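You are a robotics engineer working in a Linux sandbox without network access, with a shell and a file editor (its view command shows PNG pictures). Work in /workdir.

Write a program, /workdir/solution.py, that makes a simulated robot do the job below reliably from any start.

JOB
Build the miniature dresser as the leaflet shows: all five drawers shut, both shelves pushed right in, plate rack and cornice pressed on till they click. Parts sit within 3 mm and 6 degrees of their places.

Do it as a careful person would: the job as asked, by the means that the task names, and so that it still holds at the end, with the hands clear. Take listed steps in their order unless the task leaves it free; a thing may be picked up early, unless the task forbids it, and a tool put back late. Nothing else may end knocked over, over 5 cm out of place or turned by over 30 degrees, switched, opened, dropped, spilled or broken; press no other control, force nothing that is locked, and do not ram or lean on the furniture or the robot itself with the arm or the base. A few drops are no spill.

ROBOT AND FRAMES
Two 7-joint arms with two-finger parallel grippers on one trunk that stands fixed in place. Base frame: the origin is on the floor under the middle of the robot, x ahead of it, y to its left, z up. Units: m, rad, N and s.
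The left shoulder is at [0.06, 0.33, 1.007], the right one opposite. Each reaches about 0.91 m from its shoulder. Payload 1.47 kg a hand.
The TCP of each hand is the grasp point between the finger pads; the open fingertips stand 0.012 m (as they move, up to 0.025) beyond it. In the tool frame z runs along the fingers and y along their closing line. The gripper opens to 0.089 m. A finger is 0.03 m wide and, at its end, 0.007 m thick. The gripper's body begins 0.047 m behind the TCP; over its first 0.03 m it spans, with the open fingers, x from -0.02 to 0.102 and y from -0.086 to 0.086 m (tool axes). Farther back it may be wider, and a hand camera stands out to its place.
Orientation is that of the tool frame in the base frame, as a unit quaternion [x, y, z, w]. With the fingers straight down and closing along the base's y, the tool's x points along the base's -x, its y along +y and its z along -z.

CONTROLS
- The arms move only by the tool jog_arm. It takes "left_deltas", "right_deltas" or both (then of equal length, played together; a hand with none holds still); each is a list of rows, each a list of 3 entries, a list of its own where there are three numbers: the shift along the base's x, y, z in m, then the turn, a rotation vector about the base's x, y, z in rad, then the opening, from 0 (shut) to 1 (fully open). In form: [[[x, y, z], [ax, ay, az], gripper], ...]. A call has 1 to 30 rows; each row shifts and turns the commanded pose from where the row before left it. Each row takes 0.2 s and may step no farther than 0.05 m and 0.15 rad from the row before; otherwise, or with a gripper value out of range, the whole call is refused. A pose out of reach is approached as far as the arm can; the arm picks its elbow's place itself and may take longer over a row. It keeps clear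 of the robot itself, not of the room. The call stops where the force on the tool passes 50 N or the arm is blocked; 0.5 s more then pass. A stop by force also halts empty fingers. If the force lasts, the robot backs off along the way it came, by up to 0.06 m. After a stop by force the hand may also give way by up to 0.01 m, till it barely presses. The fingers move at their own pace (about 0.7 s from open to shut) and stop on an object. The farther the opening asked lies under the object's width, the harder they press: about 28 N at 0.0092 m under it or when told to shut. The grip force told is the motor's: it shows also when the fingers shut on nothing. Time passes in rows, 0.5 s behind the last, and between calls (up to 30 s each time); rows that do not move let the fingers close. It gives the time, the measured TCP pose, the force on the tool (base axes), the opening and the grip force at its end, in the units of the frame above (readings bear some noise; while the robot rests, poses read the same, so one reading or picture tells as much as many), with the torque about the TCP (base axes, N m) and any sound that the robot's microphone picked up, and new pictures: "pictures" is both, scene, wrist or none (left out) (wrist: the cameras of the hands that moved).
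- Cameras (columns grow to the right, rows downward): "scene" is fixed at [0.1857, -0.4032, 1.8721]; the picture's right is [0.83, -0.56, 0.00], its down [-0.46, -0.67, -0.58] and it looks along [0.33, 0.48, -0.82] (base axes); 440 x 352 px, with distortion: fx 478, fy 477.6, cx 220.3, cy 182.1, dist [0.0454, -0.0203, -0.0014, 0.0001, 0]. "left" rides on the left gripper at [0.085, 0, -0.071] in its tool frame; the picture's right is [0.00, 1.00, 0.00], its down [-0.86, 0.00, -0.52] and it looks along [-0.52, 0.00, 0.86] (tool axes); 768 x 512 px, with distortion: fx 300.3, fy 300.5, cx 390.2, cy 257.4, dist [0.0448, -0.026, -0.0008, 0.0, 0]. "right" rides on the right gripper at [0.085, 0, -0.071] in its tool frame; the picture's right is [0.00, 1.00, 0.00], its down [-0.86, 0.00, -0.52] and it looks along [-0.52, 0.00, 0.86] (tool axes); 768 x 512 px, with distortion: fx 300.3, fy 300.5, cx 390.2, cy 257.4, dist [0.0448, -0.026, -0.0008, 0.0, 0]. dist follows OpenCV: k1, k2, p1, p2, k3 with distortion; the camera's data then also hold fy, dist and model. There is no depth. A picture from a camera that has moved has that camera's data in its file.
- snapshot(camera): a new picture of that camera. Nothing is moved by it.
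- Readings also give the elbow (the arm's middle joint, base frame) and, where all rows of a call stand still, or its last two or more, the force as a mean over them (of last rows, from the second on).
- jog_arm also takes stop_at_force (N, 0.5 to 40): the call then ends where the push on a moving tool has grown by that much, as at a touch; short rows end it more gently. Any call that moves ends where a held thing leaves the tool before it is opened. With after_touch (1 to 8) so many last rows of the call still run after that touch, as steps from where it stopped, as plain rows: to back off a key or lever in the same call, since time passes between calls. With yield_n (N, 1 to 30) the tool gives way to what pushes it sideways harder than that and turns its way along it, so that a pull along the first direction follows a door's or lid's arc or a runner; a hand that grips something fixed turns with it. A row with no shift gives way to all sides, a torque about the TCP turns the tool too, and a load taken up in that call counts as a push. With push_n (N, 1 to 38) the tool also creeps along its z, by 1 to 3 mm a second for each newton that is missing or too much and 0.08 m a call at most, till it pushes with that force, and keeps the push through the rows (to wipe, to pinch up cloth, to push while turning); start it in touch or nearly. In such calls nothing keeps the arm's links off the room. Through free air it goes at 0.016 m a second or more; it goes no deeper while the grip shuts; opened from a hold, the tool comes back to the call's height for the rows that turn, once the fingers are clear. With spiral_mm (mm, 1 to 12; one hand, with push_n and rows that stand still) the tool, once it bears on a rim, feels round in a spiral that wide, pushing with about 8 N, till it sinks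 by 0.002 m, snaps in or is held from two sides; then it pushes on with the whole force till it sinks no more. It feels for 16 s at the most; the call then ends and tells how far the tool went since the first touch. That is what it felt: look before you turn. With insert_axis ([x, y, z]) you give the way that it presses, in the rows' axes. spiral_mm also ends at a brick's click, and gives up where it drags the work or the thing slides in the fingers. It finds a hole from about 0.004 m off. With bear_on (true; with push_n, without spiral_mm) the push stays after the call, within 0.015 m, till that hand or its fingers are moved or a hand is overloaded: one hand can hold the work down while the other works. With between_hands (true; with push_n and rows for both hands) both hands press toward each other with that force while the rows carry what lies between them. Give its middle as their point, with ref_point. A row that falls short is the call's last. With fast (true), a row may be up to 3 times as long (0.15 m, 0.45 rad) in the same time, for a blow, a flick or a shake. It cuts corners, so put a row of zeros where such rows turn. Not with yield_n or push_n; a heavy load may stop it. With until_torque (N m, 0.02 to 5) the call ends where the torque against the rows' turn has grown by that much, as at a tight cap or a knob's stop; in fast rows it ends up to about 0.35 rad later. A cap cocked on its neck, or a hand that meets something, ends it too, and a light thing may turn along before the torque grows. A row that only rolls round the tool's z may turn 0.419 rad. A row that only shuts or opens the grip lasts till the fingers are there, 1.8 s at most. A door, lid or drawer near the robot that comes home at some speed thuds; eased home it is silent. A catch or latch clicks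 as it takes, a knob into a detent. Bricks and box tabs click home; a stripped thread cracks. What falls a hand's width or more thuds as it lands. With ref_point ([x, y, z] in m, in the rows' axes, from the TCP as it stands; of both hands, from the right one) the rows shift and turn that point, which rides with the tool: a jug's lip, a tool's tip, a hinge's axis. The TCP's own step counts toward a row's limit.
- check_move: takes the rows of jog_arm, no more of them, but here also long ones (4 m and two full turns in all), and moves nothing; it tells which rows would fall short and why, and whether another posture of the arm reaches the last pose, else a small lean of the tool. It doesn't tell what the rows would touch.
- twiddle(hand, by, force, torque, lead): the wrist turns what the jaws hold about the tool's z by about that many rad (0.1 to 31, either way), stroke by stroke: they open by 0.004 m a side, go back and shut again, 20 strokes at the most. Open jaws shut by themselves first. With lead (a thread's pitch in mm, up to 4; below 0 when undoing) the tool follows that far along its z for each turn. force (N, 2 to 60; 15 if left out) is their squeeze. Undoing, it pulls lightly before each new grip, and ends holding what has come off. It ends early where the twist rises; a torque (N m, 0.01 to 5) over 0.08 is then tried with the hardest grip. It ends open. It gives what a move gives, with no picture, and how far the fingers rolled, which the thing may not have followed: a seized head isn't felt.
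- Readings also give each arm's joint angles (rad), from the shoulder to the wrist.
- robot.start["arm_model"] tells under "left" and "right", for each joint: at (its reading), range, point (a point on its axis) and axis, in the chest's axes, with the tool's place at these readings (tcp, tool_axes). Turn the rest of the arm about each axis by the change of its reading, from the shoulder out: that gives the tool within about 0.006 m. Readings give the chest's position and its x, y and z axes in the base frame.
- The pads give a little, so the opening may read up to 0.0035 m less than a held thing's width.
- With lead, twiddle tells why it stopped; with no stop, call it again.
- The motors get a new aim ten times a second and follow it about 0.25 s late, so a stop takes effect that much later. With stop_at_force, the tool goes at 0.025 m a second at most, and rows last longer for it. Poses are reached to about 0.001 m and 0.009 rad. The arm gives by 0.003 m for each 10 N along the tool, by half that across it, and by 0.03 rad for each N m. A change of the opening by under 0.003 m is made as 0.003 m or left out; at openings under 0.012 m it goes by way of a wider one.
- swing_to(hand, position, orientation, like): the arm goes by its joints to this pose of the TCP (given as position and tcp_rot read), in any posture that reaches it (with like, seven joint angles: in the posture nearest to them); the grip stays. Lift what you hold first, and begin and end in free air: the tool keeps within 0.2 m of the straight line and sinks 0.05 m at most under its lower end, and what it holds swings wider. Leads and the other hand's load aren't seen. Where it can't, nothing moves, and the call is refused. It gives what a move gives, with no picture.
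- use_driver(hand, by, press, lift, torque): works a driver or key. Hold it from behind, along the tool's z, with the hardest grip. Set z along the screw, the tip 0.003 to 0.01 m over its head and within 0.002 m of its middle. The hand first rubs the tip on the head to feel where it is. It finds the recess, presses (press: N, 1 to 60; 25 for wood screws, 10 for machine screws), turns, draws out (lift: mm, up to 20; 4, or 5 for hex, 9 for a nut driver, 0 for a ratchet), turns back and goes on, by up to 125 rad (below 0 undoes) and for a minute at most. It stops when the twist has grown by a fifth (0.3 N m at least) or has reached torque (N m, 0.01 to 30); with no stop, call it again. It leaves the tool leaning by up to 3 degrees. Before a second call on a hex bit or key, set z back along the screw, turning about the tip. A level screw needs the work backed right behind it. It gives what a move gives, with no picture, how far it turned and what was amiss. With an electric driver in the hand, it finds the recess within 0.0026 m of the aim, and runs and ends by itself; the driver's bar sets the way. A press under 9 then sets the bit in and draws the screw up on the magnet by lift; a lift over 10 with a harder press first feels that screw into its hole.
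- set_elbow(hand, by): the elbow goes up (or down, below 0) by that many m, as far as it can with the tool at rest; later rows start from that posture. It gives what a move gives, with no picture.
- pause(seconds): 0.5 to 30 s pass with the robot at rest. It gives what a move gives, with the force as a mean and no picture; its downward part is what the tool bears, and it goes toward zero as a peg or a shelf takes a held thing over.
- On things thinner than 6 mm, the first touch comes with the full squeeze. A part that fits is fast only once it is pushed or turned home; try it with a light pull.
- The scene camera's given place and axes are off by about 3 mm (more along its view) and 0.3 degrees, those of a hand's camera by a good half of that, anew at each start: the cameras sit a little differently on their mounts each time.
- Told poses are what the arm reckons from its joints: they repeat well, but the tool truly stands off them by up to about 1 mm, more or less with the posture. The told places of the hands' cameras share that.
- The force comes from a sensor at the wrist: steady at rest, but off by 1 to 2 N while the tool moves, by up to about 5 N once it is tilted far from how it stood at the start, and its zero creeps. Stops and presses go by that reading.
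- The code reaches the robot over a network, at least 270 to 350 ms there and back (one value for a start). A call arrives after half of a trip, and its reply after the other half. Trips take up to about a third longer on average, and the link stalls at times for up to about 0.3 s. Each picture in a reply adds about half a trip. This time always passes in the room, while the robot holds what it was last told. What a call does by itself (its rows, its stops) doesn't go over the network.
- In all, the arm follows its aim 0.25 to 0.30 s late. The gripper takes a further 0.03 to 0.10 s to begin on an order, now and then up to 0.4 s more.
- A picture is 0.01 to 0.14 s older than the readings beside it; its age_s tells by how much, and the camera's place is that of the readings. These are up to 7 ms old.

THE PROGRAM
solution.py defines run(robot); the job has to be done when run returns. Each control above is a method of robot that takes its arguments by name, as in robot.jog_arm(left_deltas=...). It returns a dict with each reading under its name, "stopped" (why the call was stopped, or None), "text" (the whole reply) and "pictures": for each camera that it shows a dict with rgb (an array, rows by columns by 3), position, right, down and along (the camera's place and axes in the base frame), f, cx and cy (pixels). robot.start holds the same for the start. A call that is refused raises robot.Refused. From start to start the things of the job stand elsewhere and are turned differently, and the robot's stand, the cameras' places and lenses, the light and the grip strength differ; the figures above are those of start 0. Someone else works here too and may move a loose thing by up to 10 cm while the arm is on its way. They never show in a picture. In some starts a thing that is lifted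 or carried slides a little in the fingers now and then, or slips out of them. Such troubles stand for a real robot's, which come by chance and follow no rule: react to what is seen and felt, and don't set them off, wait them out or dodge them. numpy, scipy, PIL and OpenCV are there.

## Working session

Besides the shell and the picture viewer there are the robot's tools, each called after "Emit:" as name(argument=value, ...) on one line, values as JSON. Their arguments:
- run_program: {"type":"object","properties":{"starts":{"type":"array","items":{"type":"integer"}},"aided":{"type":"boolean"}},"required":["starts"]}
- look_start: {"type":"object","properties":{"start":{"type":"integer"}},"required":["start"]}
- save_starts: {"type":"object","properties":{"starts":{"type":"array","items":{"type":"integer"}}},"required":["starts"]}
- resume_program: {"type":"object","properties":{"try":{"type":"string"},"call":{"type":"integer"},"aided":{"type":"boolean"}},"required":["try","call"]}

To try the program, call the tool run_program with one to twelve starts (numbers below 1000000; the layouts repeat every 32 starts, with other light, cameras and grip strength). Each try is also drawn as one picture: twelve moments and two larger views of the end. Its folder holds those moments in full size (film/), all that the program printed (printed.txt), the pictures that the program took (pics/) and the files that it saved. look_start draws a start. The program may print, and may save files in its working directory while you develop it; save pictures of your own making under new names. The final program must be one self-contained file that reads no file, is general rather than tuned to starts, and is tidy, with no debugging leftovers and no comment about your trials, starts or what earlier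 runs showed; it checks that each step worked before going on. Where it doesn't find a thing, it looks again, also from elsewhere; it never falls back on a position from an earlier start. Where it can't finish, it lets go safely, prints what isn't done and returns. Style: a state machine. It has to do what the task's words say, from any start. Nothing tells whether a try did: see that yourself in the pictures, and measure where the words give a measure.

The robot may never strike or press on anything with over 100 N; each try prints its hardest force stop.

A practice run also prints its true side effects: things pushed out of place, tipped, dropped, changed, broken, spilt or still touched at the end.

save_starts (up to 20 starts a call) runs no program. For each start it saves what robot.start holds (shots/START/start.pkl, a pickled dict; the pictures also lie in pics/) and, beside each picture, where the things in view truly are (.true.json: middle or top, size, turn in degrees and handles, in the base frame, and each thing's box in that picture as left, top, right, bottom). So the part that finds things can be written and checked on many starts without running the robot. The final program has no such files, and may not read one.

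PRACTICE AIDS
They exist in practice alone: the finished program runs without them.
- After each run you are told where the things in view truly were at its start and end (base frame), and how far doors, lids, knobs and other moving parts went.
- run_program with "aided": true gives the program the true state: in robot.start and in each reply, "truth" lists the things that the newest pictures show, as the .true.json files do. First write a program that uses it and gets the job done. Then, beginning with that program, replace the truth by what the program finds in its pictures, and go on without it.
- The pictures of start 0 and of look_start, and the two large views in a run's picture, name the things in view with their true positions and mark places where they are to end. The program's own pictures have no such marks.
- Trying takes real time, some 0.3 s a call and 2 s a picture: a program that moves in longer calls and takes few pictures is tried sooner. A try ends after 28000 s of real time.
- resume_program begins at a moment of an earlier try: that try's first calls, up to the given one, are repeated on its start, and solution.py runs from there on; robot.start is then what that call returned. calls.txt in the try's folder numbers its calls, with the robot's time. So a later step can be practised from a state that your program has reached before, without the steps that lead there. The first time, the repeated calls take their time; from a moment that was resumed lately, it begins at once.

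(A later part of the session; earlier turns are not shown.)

View /workdir/runs/032_start1000/film.png

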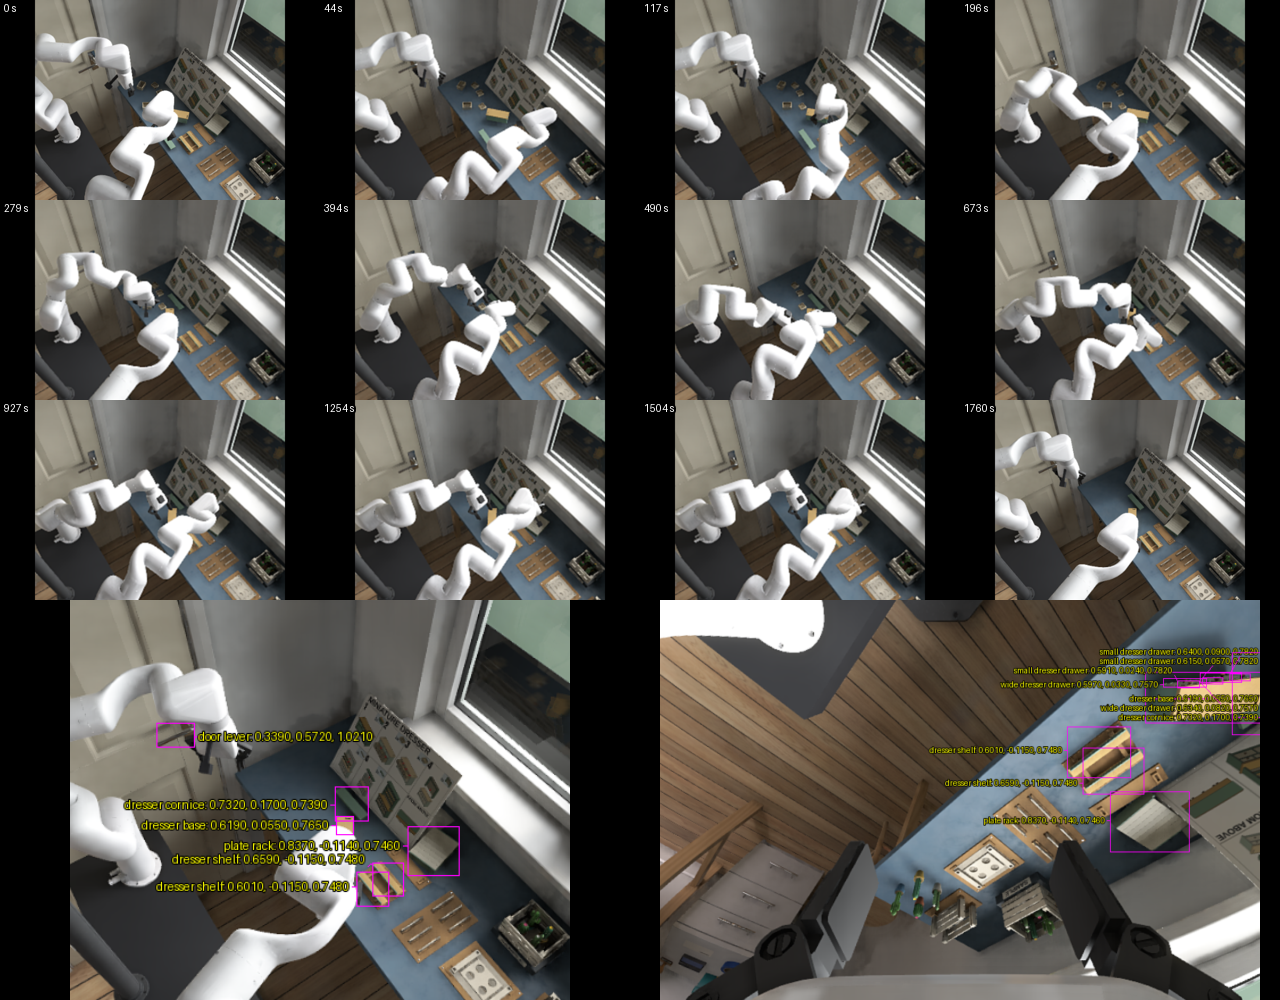

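```bash
cd /workdir; ls runs/032_start1000 runs/032_start1000/pics | head -150 | tr '\n' ' '; echo; tail -230 runs/032_start1000/calls.txt | cut -c1-110 | awk 'NR%1==0' | head -120; ls -d runs/*_start8 runs/*_start40 runs/*_start72 2>/dev/null
```

```text
runs/032_start1000: calls.txt film film.png pics printed.txt solution.py  runs/032_start1000/pics: 000_left.json 000_left.png 000_right.json 000_right.png 000_scene.json 000_scene.png 003_left.json 003_left.png 008_left.json 008_left.png 012_left.json 012_left.png 016_right.json 016_right.png 020_right.json 020_right.png 024_right.json 024_right.png 029_right.json 029_right.png 032_left.json 032_left.png 036_left.json 036_left.png 040_left.json 040_left.png 045_right.json 045_right.png 049_right.json 049_right.png 052_right.json 052_right.png 055_right.json 055_right.png 059_right.json 059_right.png 063_right.json 063_right.png 071_left.json 071_left.png 074_left.json 074_left.png 078_left.json 078_left.png 085_left.json 085_left.png 087_left.json 087_left.png 093_left.json 093_left.png 098_left.json 098_left.png 105_left.json 105_left.png 107_left.json 107_left.png 113_left.json 113_left.png 118_left.json 118_left.png 124_left.json 124_left.png 128_left.json 128_left.png 132_right.json 132_right.png 140_left.json 140_left.png 142_left.json 142_left.png 145_left.json 145_left.png 155_left.json 155_left.png 164_left.json 164_left.png 168_left.json 168_left.png 177_left.json 177_left.png 181_left.json 181_left.png 187_left.json 187_left.png 189_left.json 189_left.png 195_left.json 195_left.png 197_left.json 197_left.png 204_left.json 204_left.png 208_left.json 208_left.png 211_right.json 211_right.png 218_left.json 218_left.png 221_left.json 221_left.png 231_left.json 231_left.png 244_right.json 244_right.png 248_left.json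 248_left.png 254_left.json 254_left.png 260_left.json 260_left.png 265_right.json 265_right.png 272_left.json 272_left.png 275_left.json 275_left.png 284_left.json 284_left.png 292_left.json 292_left.png 295_left.json 295_left.png 301_left.json 301_left.png 306_left.json 306_left.png 310_right.json 310_right.png 317_left.json 317_left.png 320_left.json 320_left.png 331_left.json 331_left.png 338_left.json 338_left.png 342_left.json 342_left.png 348_left.json 348_left.png 353_left.json 
211 528.1 s swing_to
212 530.7 s jog_arm
213 531.1 s snapshot
214 533.2 s jog_arm
215 535.6 s jog_arm
216 537.1 s jog_arm
217 539.7 s jog_arm
218 541.0 s jog_arm
219 541.4 s snapshot
220 543.9 s swing_to
221 545.8 s swing_to
222 553.1 s jog_arm
223 555.4 s jog_arm
224 555.9 s snapshot
225 560.1 s jog_arm
226 562.4 s swing_to
227 564.2 s swing_to
228 565.6 s swing_to
229 565.9 s snapshot
230 568.8 s jog_arm
231 570.6 s jog_arm
232 572.1 s jog_arm
233 573.4 s jog_arm
234 575.5 s jog_arm
235 575.9 s snapshot
236 578.5 s jog_arm
237 580.7 s jog_arm
238 581.1 s snapshot
239 585.2 s jog_arm
240 586.7 s jog_arm
241 589.1 s jog_arm
242 590.6 s jog_arm
243 592.8 s jog_arm
244 594.7 s jog_arm
245 598.0 s swing_to
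246 600.1 s swing_to
247 600.5 s snapshot
248 603.3 s jog_arm
249 606.6 s jog_arm
250 609.2 s jog_arm
251 611.7 s swing_to
252 613.4 s swing_to
253 615.3 s jog_arm
254 615.7 s snapshot
255 620.2 s jog_arm
256 623.1 s swing_to
257 623.6 s snapshot
258 625.9 s jog_arm
259 628.3 s jog_arm
260 630.0 s jog_arm
261 632.5 s jog_arm
262 633.8 s jog_arm
263 634.1 s snapshot
264 636.9 s swing_to
265 638.9 s swing_to
266 642.4 s jog_arm
267 642.8 s snapshot
268 647.3 s swing_to
269 649.3 s swing_to
270 650.6 s swing_to
271 651.0 s snapshot
272 653.9 s jog_arm
273 655.4 s jog_arm
274 656.9 s jog_arm
275 658.3 s jog_arm
276 659.6 s jog_arm
277 661.7 s jog_arm
278 662.1 s snapshot
279 665.1 s jog_arm
280 667.3 s jog_arm
281 667.7 s snapshot
282 671.6 s jog_arm
283 673.1 s jog_arm
284 675.4 s jog_arm
285 677.0 s jog_arm
286 679.1 s jog_arm
287 681.1 s jog_arm
288 683.4 s swing_to
289 685.9 s swing_to
290 687.8 s swing_to
291 688.1 s snapshot
292 691.0 s jog_arm
293 694.4 s jog_arm
294 696.9 s jog_arm
295 699.4 s swing_to
296 701.1 s swing_to
297 703.0 s jog_arm
298 703.4 s snapshot
299 708.5 s jog_arm
300 712.8 s swing_to
301 713.3 s snapshot
302 715.3 s jog_arm
303 717.6 s jog_arm
304 720.1 s jog_arm
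305 722.6 s jog_arm
306 723.9 s jog_arm
307 724.2 s snapshot
308 726.9 s swing_to
309 729.0 s swing_to
310 736.0 s jog_arm
311 737.6 s jog_arm
312 737.9 s snapshot
313 742.5 s swing_to
314 744.5 s swing_to
315 745.9 s swing_to
316 746.2 s snapshot
317 749.2 s jog_arm
318 751.0 s jog_arm
319 752.5 s jog_arm
320 754.9 s jog_arm
321 755.2 s snapshot
322 757.6 s jog_arm
323 758.1 s snapshot
324 761.0 s jog_arm
325 762.9 s jog_arm
326 763.2 s snapshot
327 767.5 s jog_arm
328 769.0 s jog_arm
329 771.4 s jog_arm
330 772.8 s jog_arm
runs/017_start8
runs/018_start8
runs/019_start8
runs/020_start8
runs/022_start8
runs/027_start8
runs/030_start40
```

```bash
cd /workdir; tail -110 runs/032_start1000/calls.txt | awk '{printf "%s:%s:%s  ", $1,$2,$4}'; echo; ls runs/032_start1000/pics | grep png | tail -60 | tr '\n' ' '; cat runs/032_start1000/printed.txt; grep -n "^RACK\|RACK =" -A12 src/48_parts.py | head -50
```

```text
331:774.9:jog_arm  332:776.9:jog_arm  333:778.4:swing_to  334:780.8:swing_to  335:782.5:swing_to  336:782.8:snapshot  337:785.9:jog_arm  338:789.2:jog_arm  339:791.7:jog_arm  340:794.1:swing_to  341:796.2:swing_to  342:798.1:jog_arm  343:798.6:snapshot  344:831.4:swing_to  345:834.1:swing_to  346:835.4:swing_to  347:837.2:jog_arm  348:837.6:snapshot  349:843.1:swing_to  350:843.5:snapshot  351:878.8:swing_to  352:879.2:snapshot  353:884.8:swing_to  354:885.2:snapshot  355:920.6:swing_to  356:921.0:snapshot  357:926.6:swing_to  358:927.0:snapshot  359:962.3:swing_to  360:962.6:snapshot  361:968.3:swing_to  362:968.7:snapshot  363:1004.0:swing_to  364:1004.3:snapshot  365:1010.0:swing_to  366:1010.3:snapshot  367:1045.5:swing_to  368:1046.0:snapshot  369:1051.6:swing_to  370:1052.0:snapshot  371:1087.2:swing_to  372:1087.6:snapshot  373:1093.2:swing_to  374:1093.5:snapshot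  375:1128.7:swing_to  376:1129.1:snapshot  377:1134.6:swing_to  378:1135.0:snapshot  379:1170.3:swing_to  380:1170.7:snapshot  381:1176.3:swing_to  382:1176.8:snapshot  383:1212.0:swing_to  384:1212.4:snapshot  385:1218.0:swing_to  386:1218.4:snapshot  387:1253.6:swing_to  388:1254.0:snapshot  389:1259.8:swing_to  390:1260.1:snapshot  391:1295.3:swing_to  392:1295.7:snapshot  393:1301.4:swing_to  394:1301.8:snapshot  395:1337.1:swing_to  396:1337.4:snapshot  397:1343.0:swing_to  398:1343.3:snapshot  399:1378.5:swing_to  400:1378.9:snapshot  401:1384.6:swing_to  402:1385.0:snapshot  403:1420.2:swing_to  404:1420.6:snapshot  405:1426.3:swing_to  406:1426.7:snapshot  407:1462.0:swing_to  408:1462.3:snapshot  409:1468.0:swing_to  410:1468.4:snapshot  411:1503.6:swing_to  412:1504.0:snapshot  413:1509.7:swing_to  414:1510.0:snapshot  415:1545.2:swing_to  416:1545.6:snapshot  417:1551.2:swing_to  418:1551.5:snapshot  419:1586.9:swing_to  420:1587.2:snapshot  421:1592.8:swing_to  422:1593.1:snapshot  423:1628.4:swing_to  424:1628.7:snapshot  425:1634.2:swing_to  426:1634.6:snapshot  427:1669.8:swing_to  428:1670.2:snapshot  429:1675.9:swing_to  430:1676.2:snapshot  431:1711.4:swing_to  432:1711.8:snapshot  433:1717.3:swing_to  434:1717.7:snapshot  435:1749.8:swing_to  436:1751.9:swing_to  437:1753.9:swing_to  438:1756.0:swing_to  439:1757.9:swing_to  440:1759.7:swing_to  
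301_left.png 306_left.png 310_right.png 317_left.png 320_left.png 331_left.png 338_left.png 342_left.png 348_left.png 353_left.png 357_right.png 363_left.png 365_left.png 368_left.png 378_left.png 386_left.png 392_right.png 394_right.png 397_right.png 399_right.png 401_right.png 404_right.png 406_right.png 408_right.png 411_right.png 413_right.png 415_right.png 417_right.png 420_right.png 422_right.png 424_right.png 426_right.png 429_right.png 431_right.png 433_right.png 435_right.png 438_right.png 440_right.png 442_right.png 444_right.png 447_right.png 449_right.png 451_right.png 453_right.png 456_right.png 458_right.png 460_right.png 462_right.png 465_right.png 467_right.png 469_right.png 471_right.png 474_right.png 476_right.png 478_right.png 480_right.png 482_right.png 485_right.png 487_right.png 489_right.png Not done: plate rack, lower shelf, upper shelf, cornice
```

```bash
cd /workdir; cat dev/sim.py | head -120; grep -a -i "rack" runs/030_start40/printed.txt | head -20 | cut -c1-220
```

```text
# kinematic dry run of the whole flow with perfect sight: sim.py "[layouts]" [-v]
exec(open('/workdir/dev/mock.py').read().split("if __name__")[0])
import traceback
V='-v' in sys.argv
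class Robot:
    class Refused(Exception): pass
    def __init__(s,n): s.start=Fake(n).start; s.t=0; s.calls=0
    def bind(s,w):
        s.w=w; s.q={h.name:h.q.copy() for h in w.hands}; s.T={h.name:h.T.copy() for h in w.hands}; s.wd={h.name:OPEN for h in w.hands}; s.arm={h.name:h.arm for h in w.hands}; s.stop={h.name:0 for h in w.hands}
    def rep(s):
        s.calls+=1; d={'text':'','stopped':None}
        for n in s.q: d.update({n+'_position':s.T[n][:3,3],n+'_tcp_rot':Rotation.from_matrix(s.T[n][:3,:3]).as_quat(),n+'_joint angles':s.q[n],n+'_gripper_width':s.wd[n],n+'_ft_force':np.zeros(3)})
        return d
    def jog_arm(s,left_deltas=None,right_deltas=None,**k):
        n,rows=('left',left_deltas) if left_deltas else ('right',right_deltas); P=[]
        for a,b,g in rows:
            assert np.linalg.norm(a)<=0.05 and np.linalg.norm(b)<=0.15
            s.T[n]=moved(turned_about(s.T[n],s.T[n][:3,3],b),a); P.append(s.T[n])
        tr,ok=s.arm[n].follow(s.q[n],P); s.q[n]=tr[0,-1]; s.t+=0.2*len(rows)+0.9
        if s.arm[n].slack(s.q[n])[0]<0: print('    joint limit',n,s.q[n].round(2))
        if g>0: s.stop[n]=0
        s.wd[n]=max(g*OPEN,s.stop[n]); return s.rep()
    def swing_to(s,hand,position,orientation,like):
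        s.T[hand]=pose(position,Rotation.from_quat(orientation).as_matrix()); s.q[hand]=np.array(like); s.t+=3; return s.rep()
class Dry(Builder):
    def snap(s,hand): s.rig.robot.t+=0.6; return 1
    def track(s,*a,**k): return True
    def weigh_facing(s,*a): pass
    def notice(s,*a): pass
    def refresh(s,*a): return True
    def measure(s,*a): pass
    def bear(s,*a): s.rig.clicks+=1
    def tie(s,*a): return True
    def gauge(s,*a): return 1e-4
    def on_orient(s): return State.PLAN
    def lose(s,part): print('    lose',part.kind.name); part.T,part.hand=s.where(part),None; rest=part.kind.rests[0]; part.T=upright(*part.T[:2,3],0.73,heading(part.T[:,0]))@rest
    def close(s,hand,least,most,name): s.rig.robot.stop[hand.name]=least; Builder.close(s,hand,least,most,name)
    def move_for(s,part,site):
        t=time.time(); m=Builder.move_for(s,part,site)
        if not part.hand: s.notes.append(part.kind.name[:2]+('?' if not m else ('' if m.drop.aim.slot else '>')+m.pick.hand.name[0].upper()+('+' if m.meeting else '')))
        if V: print('  ',s.slot.name,'|',part.kind.name,tell(m) if m and m.pick.slant else m and 'held', '%.0fs'%(time.time()-t),flush=True)
        return m
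    def hold_down(s,*a):
        r=Builder.hold_down(s,*a)
        if not r: s.notes.append('NOBRACE')
        return r
    def watch(s,*a):
        r=Builder.watch(s,*a)
        if not r: s.notes.append('NOWATCH')
        return r
    def route(s,hand,goal,w=None):
        r=Builder.route(s,hand,goal,w)
        if s.load(hand): s.notes.append('r%s%s'%(w,'' if r else 'FAIL'))
        return r
    def put_down(s,*a): s.notes.append('DUMP'); Builder.put_down(s,*a)
if __name__=='__main__':
  for n in eval(sys.argv[1]):
    w0=world(n); r=Robot(n); w=Dry(r); r.bind(w); w.furnish(w0.bench.T,w0.leaflet.T); w.parts=w0.parts; w.notes=[]; w.searches=3
    for p in w.parts: p.facing=999
    t=time.time()
    try: w.run()
    except Exception: traceback.print_exc()
    print(n,len(w.done),'cpu %.0f t %.0f'%(time.time()-t,r.t),' '.join(w.notes),flush=True)
```

View /workdir/runs/032_start1000/pics/397_right.png

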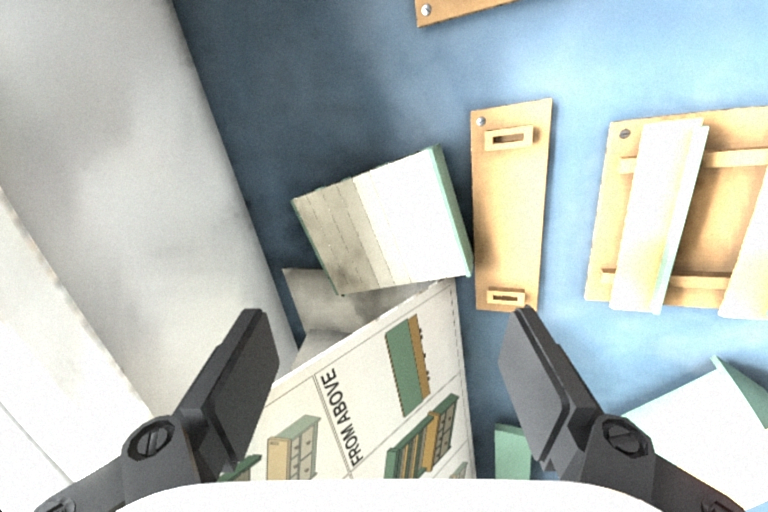

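View /workdir/runs/032_start1000/pics/399_right.png

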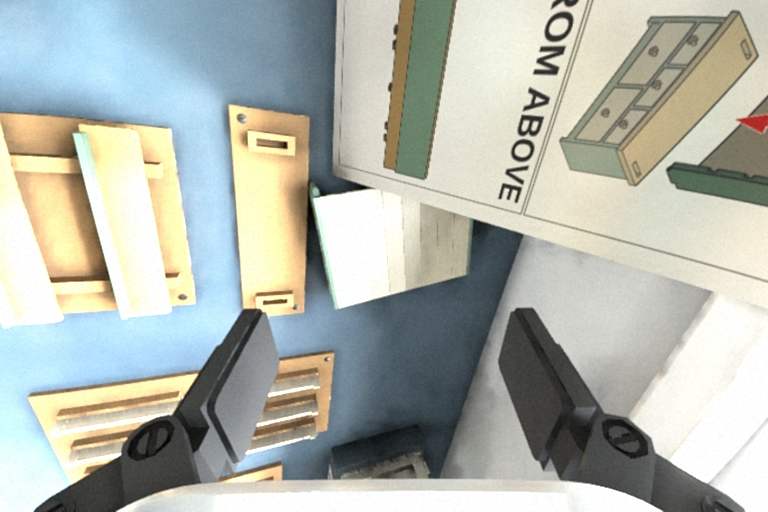

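```bash
cd /workdir; ls runs/030_start40 runs/027_start8; for r in 030_start40 027_start8; do grep -a -i "plate rack\|plate" runs/$r/log.txt | cut -c1-200 | sed -n '1,14p'; echo; done; cat dev/mock.py | head -70; cat runs/032_start1000/pics/397_right.json; sed -n 1,150p src/60_rig.py
```

```text
runs/027_start8:
calls.txt
film
film.png
log.txt
pics
printed.txt
s0021.pkl
s0026.pkl
s0036.pkl
s0043.pkl
s0053.pkl
s0076.pkl
s0083.pkl
s0088.pkl
s0097.pkl
s0105.pkl
s0114.pkl
s0121.pkl
s0129.pkl
s0153.pkl
s0160.pkl
s0164.pkl
s0175.pkl
s0194.pkl
s0202.pkl
s0207.pkl
s0216.pkl
s0238.pkl
s0246.pkl
s0251.pkl
s0261.pkl
s0286.pkl
s0294.pkl
s0298.pkl
s0308.pkl
s0313.pkl
s0324.pkl
s0328.pkl
s0334.pkl
s0343.pkl
s0358.pkl
s0364.pkl
s0375.pkl
s0379.pkl
s0389.pkl
s0405.pkl
s0431.pkl
s0434.pkl
s0445.pkl
s0451.pkl
s0461.pkl
s0462.pkl
s0468.pkl
s0480.pkl
s0484.pkl
s0491.pkl
s0500.pkl
s0517.pkl
s0550.pkl
s0553.pkl
s0576.pkl
s0580.pkl
s0591.pkl
s0601.pkl
s0616.pkl
s0621.pkl
s0629.pkl
s0638.pkl
s0650.pkl
s0659.pkl
s0664.pkl
s0672.pkl
s0677.pkl
s0680.pkl
s0686.pkl
s0690.pkl
s0694.pkl
s0701.pkl
s0704.pkl
s0706.pkl
s0711.pkl
s0718.pkl
s0722.pkl
s0729.pkl
s0738.pkl
s0754.pkl
s0778.pkl
s0780.pkl
s0785.pkl
s0788.pkl
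s0790.pkl
s0792.pkl
s0794.pkl
solution.py
v001.pkl
v002.pkl
v003.pkl
v004.pkl
v005.pkl
v006.pkl
v007.pkl
v008.pkl
v009.pkl
v010.pkl
v011.pkl
v012.pkl
v013.pkl
v014.pkl
v015.pkl
v016.pkl
v017.pkl
v018.pkl
v019.pkl
v020.pkl
v021.pkl
v022.pkl
v023.pkl
v024.pkl
v025.pkl
v026.pkl
v027.pkl
v028.pkl
v029.pkl
v030.pkl
v031.pkl
v032.pkl
v033.pkl
v034.pkl
v035.pkl
v036.pkl
v037.pkl
v038.pkl
v039.pkl
v040.pkl
v041.pkl
v042.pkl
v043.pkl
v044.pkl
v045.pkl
v046.pkl
v047.pkl
v048.pkl
v049.pkl
v050.pkl
v051.pkl
v052.pkl
v053.pkl
v054.pkl
v055.pkl
v056.pkl
v057.pkl
v058.pkl
v059.pkl
v060.pkl
v061.pkl
v062.pkl
v063.pkl
v064.pkl
v065.pkl
v066.pkl
v067.pkl
v068.pkl
v069.pkl
v070.pkl
v071.pkl
v072.pkl
v073.pkl
v074.pkl
v075.pkl
v076.pkl
v077.pkl
v078.pkl
v079.pkl
v080.pkl
v081.pkl
v082.pkl
v083.pkl
v084.pkl
v085.pkl
v086.pkl
v087.pkl
v088.pkl
v089.pkl
v090.pkl
v091.pkl
v092.pkl
v093.pkl
v094.pkl
v095.pkl
v096.pkl
v097.pkl
v098.pkl
v099.pkl
v100.pkl
v101.pkl
v102.pkl
v103.pkl
v104.pkl
v105.pkl
v106.pkl
v107.pkl
v108.pkl
v109.pkl
v110.pkl
v111.pkl
v112.pkl
v113.pkl
v114.pkl
v115.pkl
v116.pkl
v117.pkl
v118.pkl
v119.pkl
v120.pkl
v121.pkl
v122.pkl
v123.pkl
v124.pkl
v125.pkl
v126.pkl
v127.pkl
v128.pkl
v129.pkl
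v130.pkl
v131.pkl
v132.pkl
v133.pkl
v134.pkl
v135.pkl
v136.pkl
v137.pkl
v138.pkl
v139.pkl
v140.pkl
v141.pkl
v142.pkl
v143.pkl
v144.pkl
v145.pkl
v146.pkl
v147.pkl
v148.pkl
v149.pkl
v150.pkl
v151.pkl
v152.pkl
v153.pkl
v154.pkl
v155.pkl
v156.pkl
v157.pkl
v158.pkl
v159.pkl
v160.pkl
v161.pkl
v162.pkl
v163.pkl
v164.pkl
v165.pkl
v166.pkl
v167.pkl
v168.pkl

runs/030_start40:
calls.txt
film
film.png
log.txt
pics
printed.txt
s0022.pkl
s0029.pkl
s0036.pkl
s0045.pkl
s0053.pkl
s0054.pkl
s0065.pkl
s0071.pkl
s0078.pkl
s0087.pkl
s0096.pkl
s0104.pkl
s0106.pkl
s0114.pkl
s0136.pkl
s0145.pkl
s0149.pkl
s0158.pkl
s0168.pkl
s0179.pkl
s0199.pkl
s0206.pkl
s0210.pkl
s0219.pkl
s0226.pkl
s0234.pkl
s0257.pkl
s0264.pkl
s0274.pkl
s0284.pkl
s0308.pkl
s0315.pkl
s0319.pkl
s0328.pkl
s0354.pkl
s0361.pkl
s0365.pkl
s0375.pkl
s0378.pkl
s0384.pkl
s0393.pkl
s0419.pkl
s0427.pkl
s0431.pkl
s0442.pkl
s0448.pkl
s0457.pkl
s0461.pkl
s0472.pkl
s0495.pkl
s0499.pkl
s0510.pkl
s0524.pkl
s0553.pkl
s0557.pkl
s0580.pkl
s0584.pkl
s0590.pkl
s0598.pkl
s0609.pkl
s0623.pkl
s0651.pkl
s0655.pkl
s0669.pkl
s0692.pkl
s0694.pkl
s0699.pkl
s0702.pkl
s0704.pkl
solution.py
v001.pkl
v002.pkl
v003.pkl
v004.pkl
v005.pkl
v006.pkl
v007.pkl
v008.pkl
v009.pkl
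v010.pkl
v011.pkl
v012.pkl
v013.pkl
v014.pkl
v015.pkl
v016.pkl
v017.pkl
v018.pkl
v019.pkl
v020.pkl
v021.pkl
v022.pkl
v023.pkl
v024.pkl
v025.pkl
v026.pkl
v027.pkl
v028.pkl
v029.pkl
v030.pkl
v031.pkl
v032.pkl
v033.pkl
v034.pkl
v035.pkl
v036.pkl
v037.pkl
v038.pkl
v039.pkl
v040.pkl
v041.pkl
v042.pkl
v043.pkl
v044.pkl
v045.pkl
v046.pkl
v047.pkl
v048.pkl
v049.pkl
v050.pkl
v051.pkl
v052.pkl
v053.pkl
v054.pkl
v055.pkl
v056.pkl
v057.pkl
v058.pkl
v059.pkl
v060.pkl
v061.pkl
v062.pkl
v063.pkl
v064.pkl
v065.pkl
v066.pkl
v067.pkl
v068.pkl
v069.pkl
v070.pkl
v071.pkl
v072.pkl
v073.pkl
v074.pkl
v075.pkl
v076.pkl
v077.pkl
v078.pkl
v079.pkl
v080.pkl
v081.pkl
v082.pkl
v083.pkl
v084.pkl
v085.pkl
v086.pkl
v087.pkl
v088.pkl
v089.pkl
v090.pkl
v091.pkl
v092.pkl
v093.pkl
v094.pkl
v095.pkl
v096.pkl
v097.pkl
v098.pkl
v099.pkl
v100.pkl
v101.pkl
v102.pkl
v103.pkl
v104.pkl
v105.pkl
v106.pkl
v107.pkl
v108.pkl
v109.pkl
v110.pkl
v111.pkl
v112.pkl
v113.pkl
v114.pkl
v115.pkl
v116.pkl
v117.pkl
v118.pkl
v119.pkl
v120.pkl
v121.pkl
v122.pkl
v123.pkl
v124.pkl
v125.pkl
v126.pkl
v127.pkl
v128.pkl
v129.pkl
v130.pkl
v131.pkl
v132.pkl
v133.pkl
v134.pkl
v135.pkl
v136.pkl
v137.pkl
v138.pkl
v139.pkl
v140.pkl
v141.pkl
v142.pkl
v143.pkl
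v144.pkl
v145.pkl
v146.pkl
v147.pkl
v148.pkl
v149.pkl
v150.pkl
v151.pkl
v152.pkl
v153.pkl
v154.pkl
v155.pkl
v156.pkl
v157.pkl
v158.pkl
v159.pkl
    facing plate rack 0 -> 93 
    found [('cornice', '(0.525 -0.027 0.740 y-92 t0)', 17), ('small drawer', '(0.638 0.186 0.739 y1 t0)', 260), ('small drawer', '(0.686 0.292 0.739 y-96 t0)', 360), ('wide drawer', '(0.615 0.416 0.74
FETCH plate rack call 431 t=None cpu 380
    move plate rack r c7.0 pick 1,3,1.05,0,0.79 g[-31.  12.  -6.] o32 -> l 1,28,4.71,0 g[ 0.  0. 93.] at [ 0.56 -0.01  0.85] slot left 0 o44
    track v97 plate rack   [7.6 -1.8 5.7|0.2 -5.9 0.1] r0.92 TRUTH off 12mm yaw -0 tilt -2
    facing plate rack 93 -> 131 
PLAN plate rack call 442 t=None cpu 399
FETCH plate rack call 442 t=None cpu 399
    move plate rack r c8.2 pick 1,3,5.5,3.14,0.79 g[-28.  12. 106.] o27 -> l 1,28,4.19,3.14 g[28.  0. 99.] at [0.58 0.24 0.89] slot left 0 o44
    track v98 plate rack   [10.0 0.6 -4.2|0.2 0.3 0.1] r0.99
    facing plate rack 131 -> 192 
PLAN plate rack call 448 t=None cpu 421
FETCH plate rack call 448 t=None cpu 421
    move plate rack r c7.5 pick 1,3,5.5,0,0.79 g[-28.  12. 106.] o27 -> l 1,28,4.19,0 g[28.  0. 99.] at [0.54 0.21 0.89] slot left 0 o44

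    facing plate rack 0 -> 178 
    found [('base', '(0.664 0.060 0.766 y133 t0)', 360), ('shelf', '(0.659 -0.115 0.749 y-90 t1)', 360), ('wide drawer', '(0.556 0.246 0.744 y-32 t0)', 360), ('small drawer', '(0.638 0.187 0.739 y1 t0
FETCH plate rack call 298 t=None cpu 187
    move plate rack r c7.5 pick 1,3,5.5,0,0.79 g[-15.  12. 108.] o29 -> l 1,28,4.19,3.14 g[39.  0. 97.] at [ 0.6  -0.16  0.91] slot left 0 o44
    track v62 plate rack   [0.3 0.2 -1.5|0.0 0.1 -0.3] r1.08
    facing plate rack 178 -> 254 
    track v63 plate rack right  [-2.7 0.4 -1.6|0.1 0.9 -0.1] r1.18
    facing plate rack 254 -> 337 
DELIVER plate rack call 308 t=None cpu 211
    move plate rack r c2.3 pick - g[-14.  12. 110.] o13 -> l 1,28,4.19,3.14 g[39.  0. 97.] at [0.54 0.22 0.9 ] slot left 0 o44
    track v64 plate rack right  [-4.0 0.2 -1.1|0.1 1.7 -0.0] r1.21
    facing plate rack 337 -> 360 
PLAN plate rack call 313 t=None cpu 231
DELIVER plate rack call 313 t=None cpu 231

exec(open('/workdir/dev/core.py').read())
import os
KN={'dresser base':BASE,'wide dresser drawer':WIDE,'small dresser drawer':SMALL,'plate rack':RACK,'dresser shelf':SHELF,'dresser cornice':CORNICE}
class Fake:
    def __init__(s,n): s.start=pickle.load(open(f'/workdir/shots/{int(n)%32}/start.pkl','rb'))
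def truth_of(n):
    T={}
    for f in glob.glob(f'/workdir/shots/{n}/**/*.true.json',recursive=True):
        d=json.load(open(f)); d=d['things'] if isinstance(d,dict) else d
        for t in d: T[(t['name'],tuple(t['centre']))]=t
    return list(T.values())
def true_pose(t):
    k=KN[t['name']]; T=upright(*t['centre'],t['yaw']*DEG)
    if t['tilt']>45: T=T@turn(EX*(90 if t['tilt']>80 else -t['tilt'])*DEG)
    return T@pose(-k.shape.centre)
def world(n,cls=None):
    r=Fake(n); w=(cls or Chooser)(r); f=f'/workdir/dev/bench_{n}.pkl'
    if os.path.exists(f): b=pickle.load(open(f,'rb'))
    else: w.find_table(r.start['pictures']); b=w.bench.T; b=upright(round((b[0,3]-.48)/.05)*.05+.48,round((b[1,3]-.56)/.05)*.05+.56,.73,0); pickle.dump(b,open(f,'wb'))
    f=f'/workdir/dev/found_{n}.pkl'
    w.furnish(b,pickle.load(open(f,'rb'))['leaflet'] if os.path.exists(f) else pickle.load(open(f'/workdir/dev/leaf_{n}.pkl','rb')))
    w.parts=[Part(KN[t['name']],true_pose(t)) for t in truth_of(n) if t['name'] in KN]
    for p in w.parts:
        if p.kind is not RACK: w.settle(p)
        elif n==4: p.T=pickle.load(open('/workdir/dev/rack4.pkl','rb'))
    return w
def tell(m):
    if not m: return 'NONE'
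    p,d=m.pick,m.drop
    s='%s c%.1f pick%s g%s o%.0f'%(p.hand.name[0],m.cost,np.round(np.array(p.slant,float),2).tolist(),(p.grip.T[:3,3]*1000).round().tolist(),p.opening*1000)
    if m.meeting: s+=' -> %s %s g%s at %s c%.1f'%(d.hand.name[0],np.round(np.array(d.grip.slant,float),2).tolist(),(d.grip.T[:3,3]*1000).round().tolist(),m.meeting.giving.tools[0][:3,3].round(2),m.meeting.cost)
    return s+' left %.0f o%.0f'%(getattr(d.aim,'left',0)*1000,d.opening*1000)
if __name__=='__main__':
    only=[KN[k] for k in KN if len(sys.argv)>2 and sys.argv[2] in k]
    for n in eval(sys.argv[1]):
        w=world(n); site=w.site(); bl=w.blockers(ZONE.at(site))
        print(n,len(w.parts),'site',site[:2,3].round(3),round(heading(site[:,0])/DEG),[p.kind.name for p in bl],flush=True)
        for p in bl:
            t=time.time(); H=w.holds(p); m=next(filter(None,(w.direct(p,H,[a]) for a in w.spot_aims(p,site))),None)
            print('   aside',p.kind.name,tell(m),'%.0fs'%(time.time()-t))
            if m: p.T=m.drop.aim.poses[-1]
        if not only or BASE in only:
            t=time.time(); print('   base',tell(w.direct(w.dresser,w.holds(w.dresser),[w.table_aim(site)])),'%.0fs'%(time.time()-t))
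        w.dresser.T=site
        for slot in SLOTS:
            p=min((p for p in w.parts if p.kind is slot.kind),key=lambda p:gap(p.T,site)[0],default=None)
            if p is None: print('   no',slot.name); continue
            if not only or slot.kind in only:
                t=time.time(); H=w.holds(p); t1=time.time(); A=w.slot_aims(slot); m=w.direct(p,H,A) or w.relayed(p,H,A)
                p.T=site@slot.out(m.drop.aim.left if m else 0); pu=w.push(p,slot,0); d=m.drop; br=not slot.pressed and w.brace(d)
                print('  ',slot.name,len(H),tell(m),'push',pu and (pu.hand.name[0],round(float(pu.cost),1)),'brace',br and (round(float(br.cost),1),(inv(site)@br.tools[-1])[:3,2].round(1).tolist(),round((inv(site)@br.tools[-1])[0,3]*1000)),'%.0f+%.0fs'%(t1-t,time.time()-t1),flush=True)
            w.parts.remove(p); w.set_filled(w.filled+[slot])
{"position": [0.7354, -0.1997, 0.9618], "right": [-0.9232, 0.1465, -0.3551], "down": [-0.029, 0.8952, 0.4446], "along": [0.3831, 0.4208, -0.8223], "f": 300.3, "cx": 390.2, "cy": 257.4, "fy": 300.5, "dist": [0.0448, -0.026, -0.0008, 0.0, 0], "model": "radial", "age_s": 0.079}

# ---------------------------------------------------------------- the robot

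class Trouble(Exception):
    """A step didn't go as it should."""


class Blocked(Trouble):
    """An arm can't get to a posture."""


class Hand:
    """One arm with its gripper and its camera, as last read. Aim is the pose that the tool was last told."""

    # The balls that cover the arm: the link that carries each, its place from that link's joint and its radius (mm).
    # They run from the foot to the hand. The last ones cover what stands out sideways, and are mirrored for the left arm.
    BALLS = np.array([(0, 0, 0, -150, 75), (0, 0, 0, 0, 90), (2, 0, 0, 117, 65), (2, 0, 0, 205, 65), (3, 0, 5, 0, 75),
                      (3, -62, 0, 75, 65), (3, -78, 0, 144, 60), (3, -78, 0, 205, 60), (3, -78, 0, 274, 50), (5, 0, 5, 0, 70), (5, -50, 0, 0, 65),
                      (1, 0, 65, 0, 68), (1, 0, 70, 95, 62), (3, 0, -70, 0, 68), (3, -68, -60, 45, 64),
                      (4, 0, -45, -105, 45), (4, 0, -55, -55, 45), (4, 0, -50, 0, 56)])
    RADII = BALLS[:, 4] * MM

    def __init__(self, name, start):
        self.name, self.arm = name, Arm(start["arm_model"][name], start["chest position"])
        self.asked, self.mount, self.tints, self.shunned = OPEN, MOUNT, [], []
        self.read(start)
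        self.aim = self.T

    def read(self, reply):
        name = self.name
        if name + "_position" in reply:
            self.T = pose(reply[name + "_position"], Rotation.from_quat(reply[name + "_tcp_rot"]).as_matrix())
            self.q, self.width = np.array(reply[name + "_joint angles"]), reply[name + "_gripper_width"]
            self.force = np.array(reply.get(name + "_mean force", reply[name + "_ft_force"]))

    def reckon_aim(self, stopped):
        """A stop makes the pose reached the aim. Otherwise only an arm that presses on something stands off its aim."""
        if stopped:
            self.aim = self.T
        elif np.linalg.norm(self.force) < 3:
            self.aim = blend(self.aim, self.T, 0.2) if near(self.aim, self.T, 1.5, 1) else self.T

    def links(self, q):
        """For rows of joint angles: the centres of the balls that cover the arm, and the tool's poses."""
        R, elbow, wrist, tool = self.arm.frames(q)
        joints = [self.arm.shoulder] * 3 + [elbow, wrist, wrist]
        places = self.BALLS[:, 1:4] * (1, self.arm.sign[0], 1) * MM
        return np.stack([joints[link] + R[link] @ place for link, place in zip(self.BALLS[:, 0], places)], 1), tool

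    def blocks(self, q=None, width=None):
        """The arm and the hand as an obstacle, as they stand or in the given posture."""
        centres, tool = self.links(self.q if q is None else q)
        blades, rest = hand_blocks(round((self.width if width is None else width) / MM))
        return (blades + rest).at(self.T if q is None else tool[0]) + Blocks(
            (pose(centre), (0, 0, 0), radius) for centre, radius in zip(centres[0], self.RADII))

    def screens(self):
        """What of the arm and the hand can hide things."""
        centres = self.links(self.q)[0][0]
        blades, rest = hand_blocks(round(self.width / MM))
        rods = [Blocks.rod(centres[a], centres[b], 0.05) for a, b in ((1, 4), (5, 9), (9, 10))]
        return sum(rods, (blades + rest).at(self.T, 0.8 * MM))


class Rig:
    """Talks to the robot and keeps its readings."""

    def __init__(self, robot):
        self.robot = robot
        self.left, self.right = self.hands = Hand("left", robot.start), Hand("right", robot.start)
        self.reply, self.clicks = robot.start, 0

    def other(self, hand):
        return self.right if hand is self.left else self.left

    def call(self, control, **arguments):
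        try:
            self.reply = getattr(self.robot, control)(**arguments)
        except self.robot.Refused as refusal:
            raise Blocked(f"the robot refused a move ({refusal})") from None
        for hand in self.hands:
            hand.read(self.reply)
        self.clicks += any(sound in str(self.reply.get("heard")) for sound in ("snap", "click"))
        return self.reply.get("stopped")

    def rows(self, hand, rows, **options):
        """Plays rows of a shift and a turn. Tells why the robot stopped short, if it did."""
        for start in range(0, len(rows), 30):
            deltas, aim = [], hand.aim
            for step, spin_by in rows[start:start + 30]:
                deltas.append([list(map(float, step)), list(map(float, spin_by)), min(1.0, float(hand.asked / OPEN))])
                aim = moved(turned_about(aim, aim[:3, 3], spin_by), step)
            stopped = self.call("jog_arm", **{hand.name + "_deltas": deltas}, **options)
            hand.aim = aim
            hand.reckon_aim(stopped)
            if stopped:
                self.other(hand).reckon_aim(False)
                return stopped
        return None

    def jog(self, hand, poses, pace=0.015, **options):
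        """Moves the tool straight from pose to pose, and lets it come to rest."""
        rows, last = [], hand.aim
        for T in poses:
            step, spin_by = T[:3, 3] - last[:3, 3], rotvec(T @ inv(last))
            count = int(np.ceil(max(np.linalg.norm(step) / pace, np.linalg.norm(spin_by) / min(0.13, 10 * pace), 1e-3)))
            rows += [(step / count, spin_by / count)] * count
            last = T
        return self.rows(hand, rows + [(np.zeros(3), np.zeros(3))], **options)

    def grip(self, hand, width):
        hand.asked = min(OPEN, width)
        return self.rows(hand, [(np.zeros(3), np.zeros(3))] * 2)

    def swing(self, hand, q, T=None, splits=2):
        """Swings an arm to a posture; in two halves if the robot finds no way there at once."""
        T = hand.arm.tool(q) if T is None else T
        try:
            stopped = self.call("swing_to", hand=hand.name, position=T[:3, 3].tolist(),
                                orientation=Rotation.from_matrix(T[:3, :3]).as_quat().tolist(), like=q.tolist())
        except Blocked:
            if not splits:
                raise
            return self.swing(hand, (hand.q + q) / 2, None, splits - 1) or self.swing(hand, q, T, splits - 1)
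        hand.aim = T if near(T, hand.T, 1.5, 1) else hand.T
        if not stopped and joint_distance(hand.q, q) > 0.6:
            raise Blocked(f"the {hand.name} arm has taken another posture")
        return stopped

    def view_of(self, picture, hand=None):
        told = pose(picture["position"], Rotation.from_matrix(
            np.column_stack([picture["right"], picture["down"], picture["along"]])).as_matrix())
        tools = {each.name: each.T for each in self.hands}
        if hand:
            tools[hand.name] = hand.T = told @ inv(MOUNT)
        screens = self.left.screens() + self.right.screens()
        return View(picture, hand.T @ hand.mount if hand else told, tools, screens)

    def snap(self, hand):
        self.call("snapshot", camera=hand.name)
        return self.view_of(self.reply["pictures"][hand.name], hand)

    def calibrate(self, hand, picture):
        """Finds where the camera truly sits from where it shows the fingers. Tells whether it did."""
        fingers, view = Thing(finger_outline(hand.width), np.eye(4)), View(picture, MOUNT)
        search(fingers, [view], spread(7, 0), count=3000)
        refine([fingers], [view], [spread(3, 0)], priors=[np.eye(4)])
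        hand.mount = inv(fingers.T) @ MOUNT
        return support(fingers, [view]) > 0.6
```

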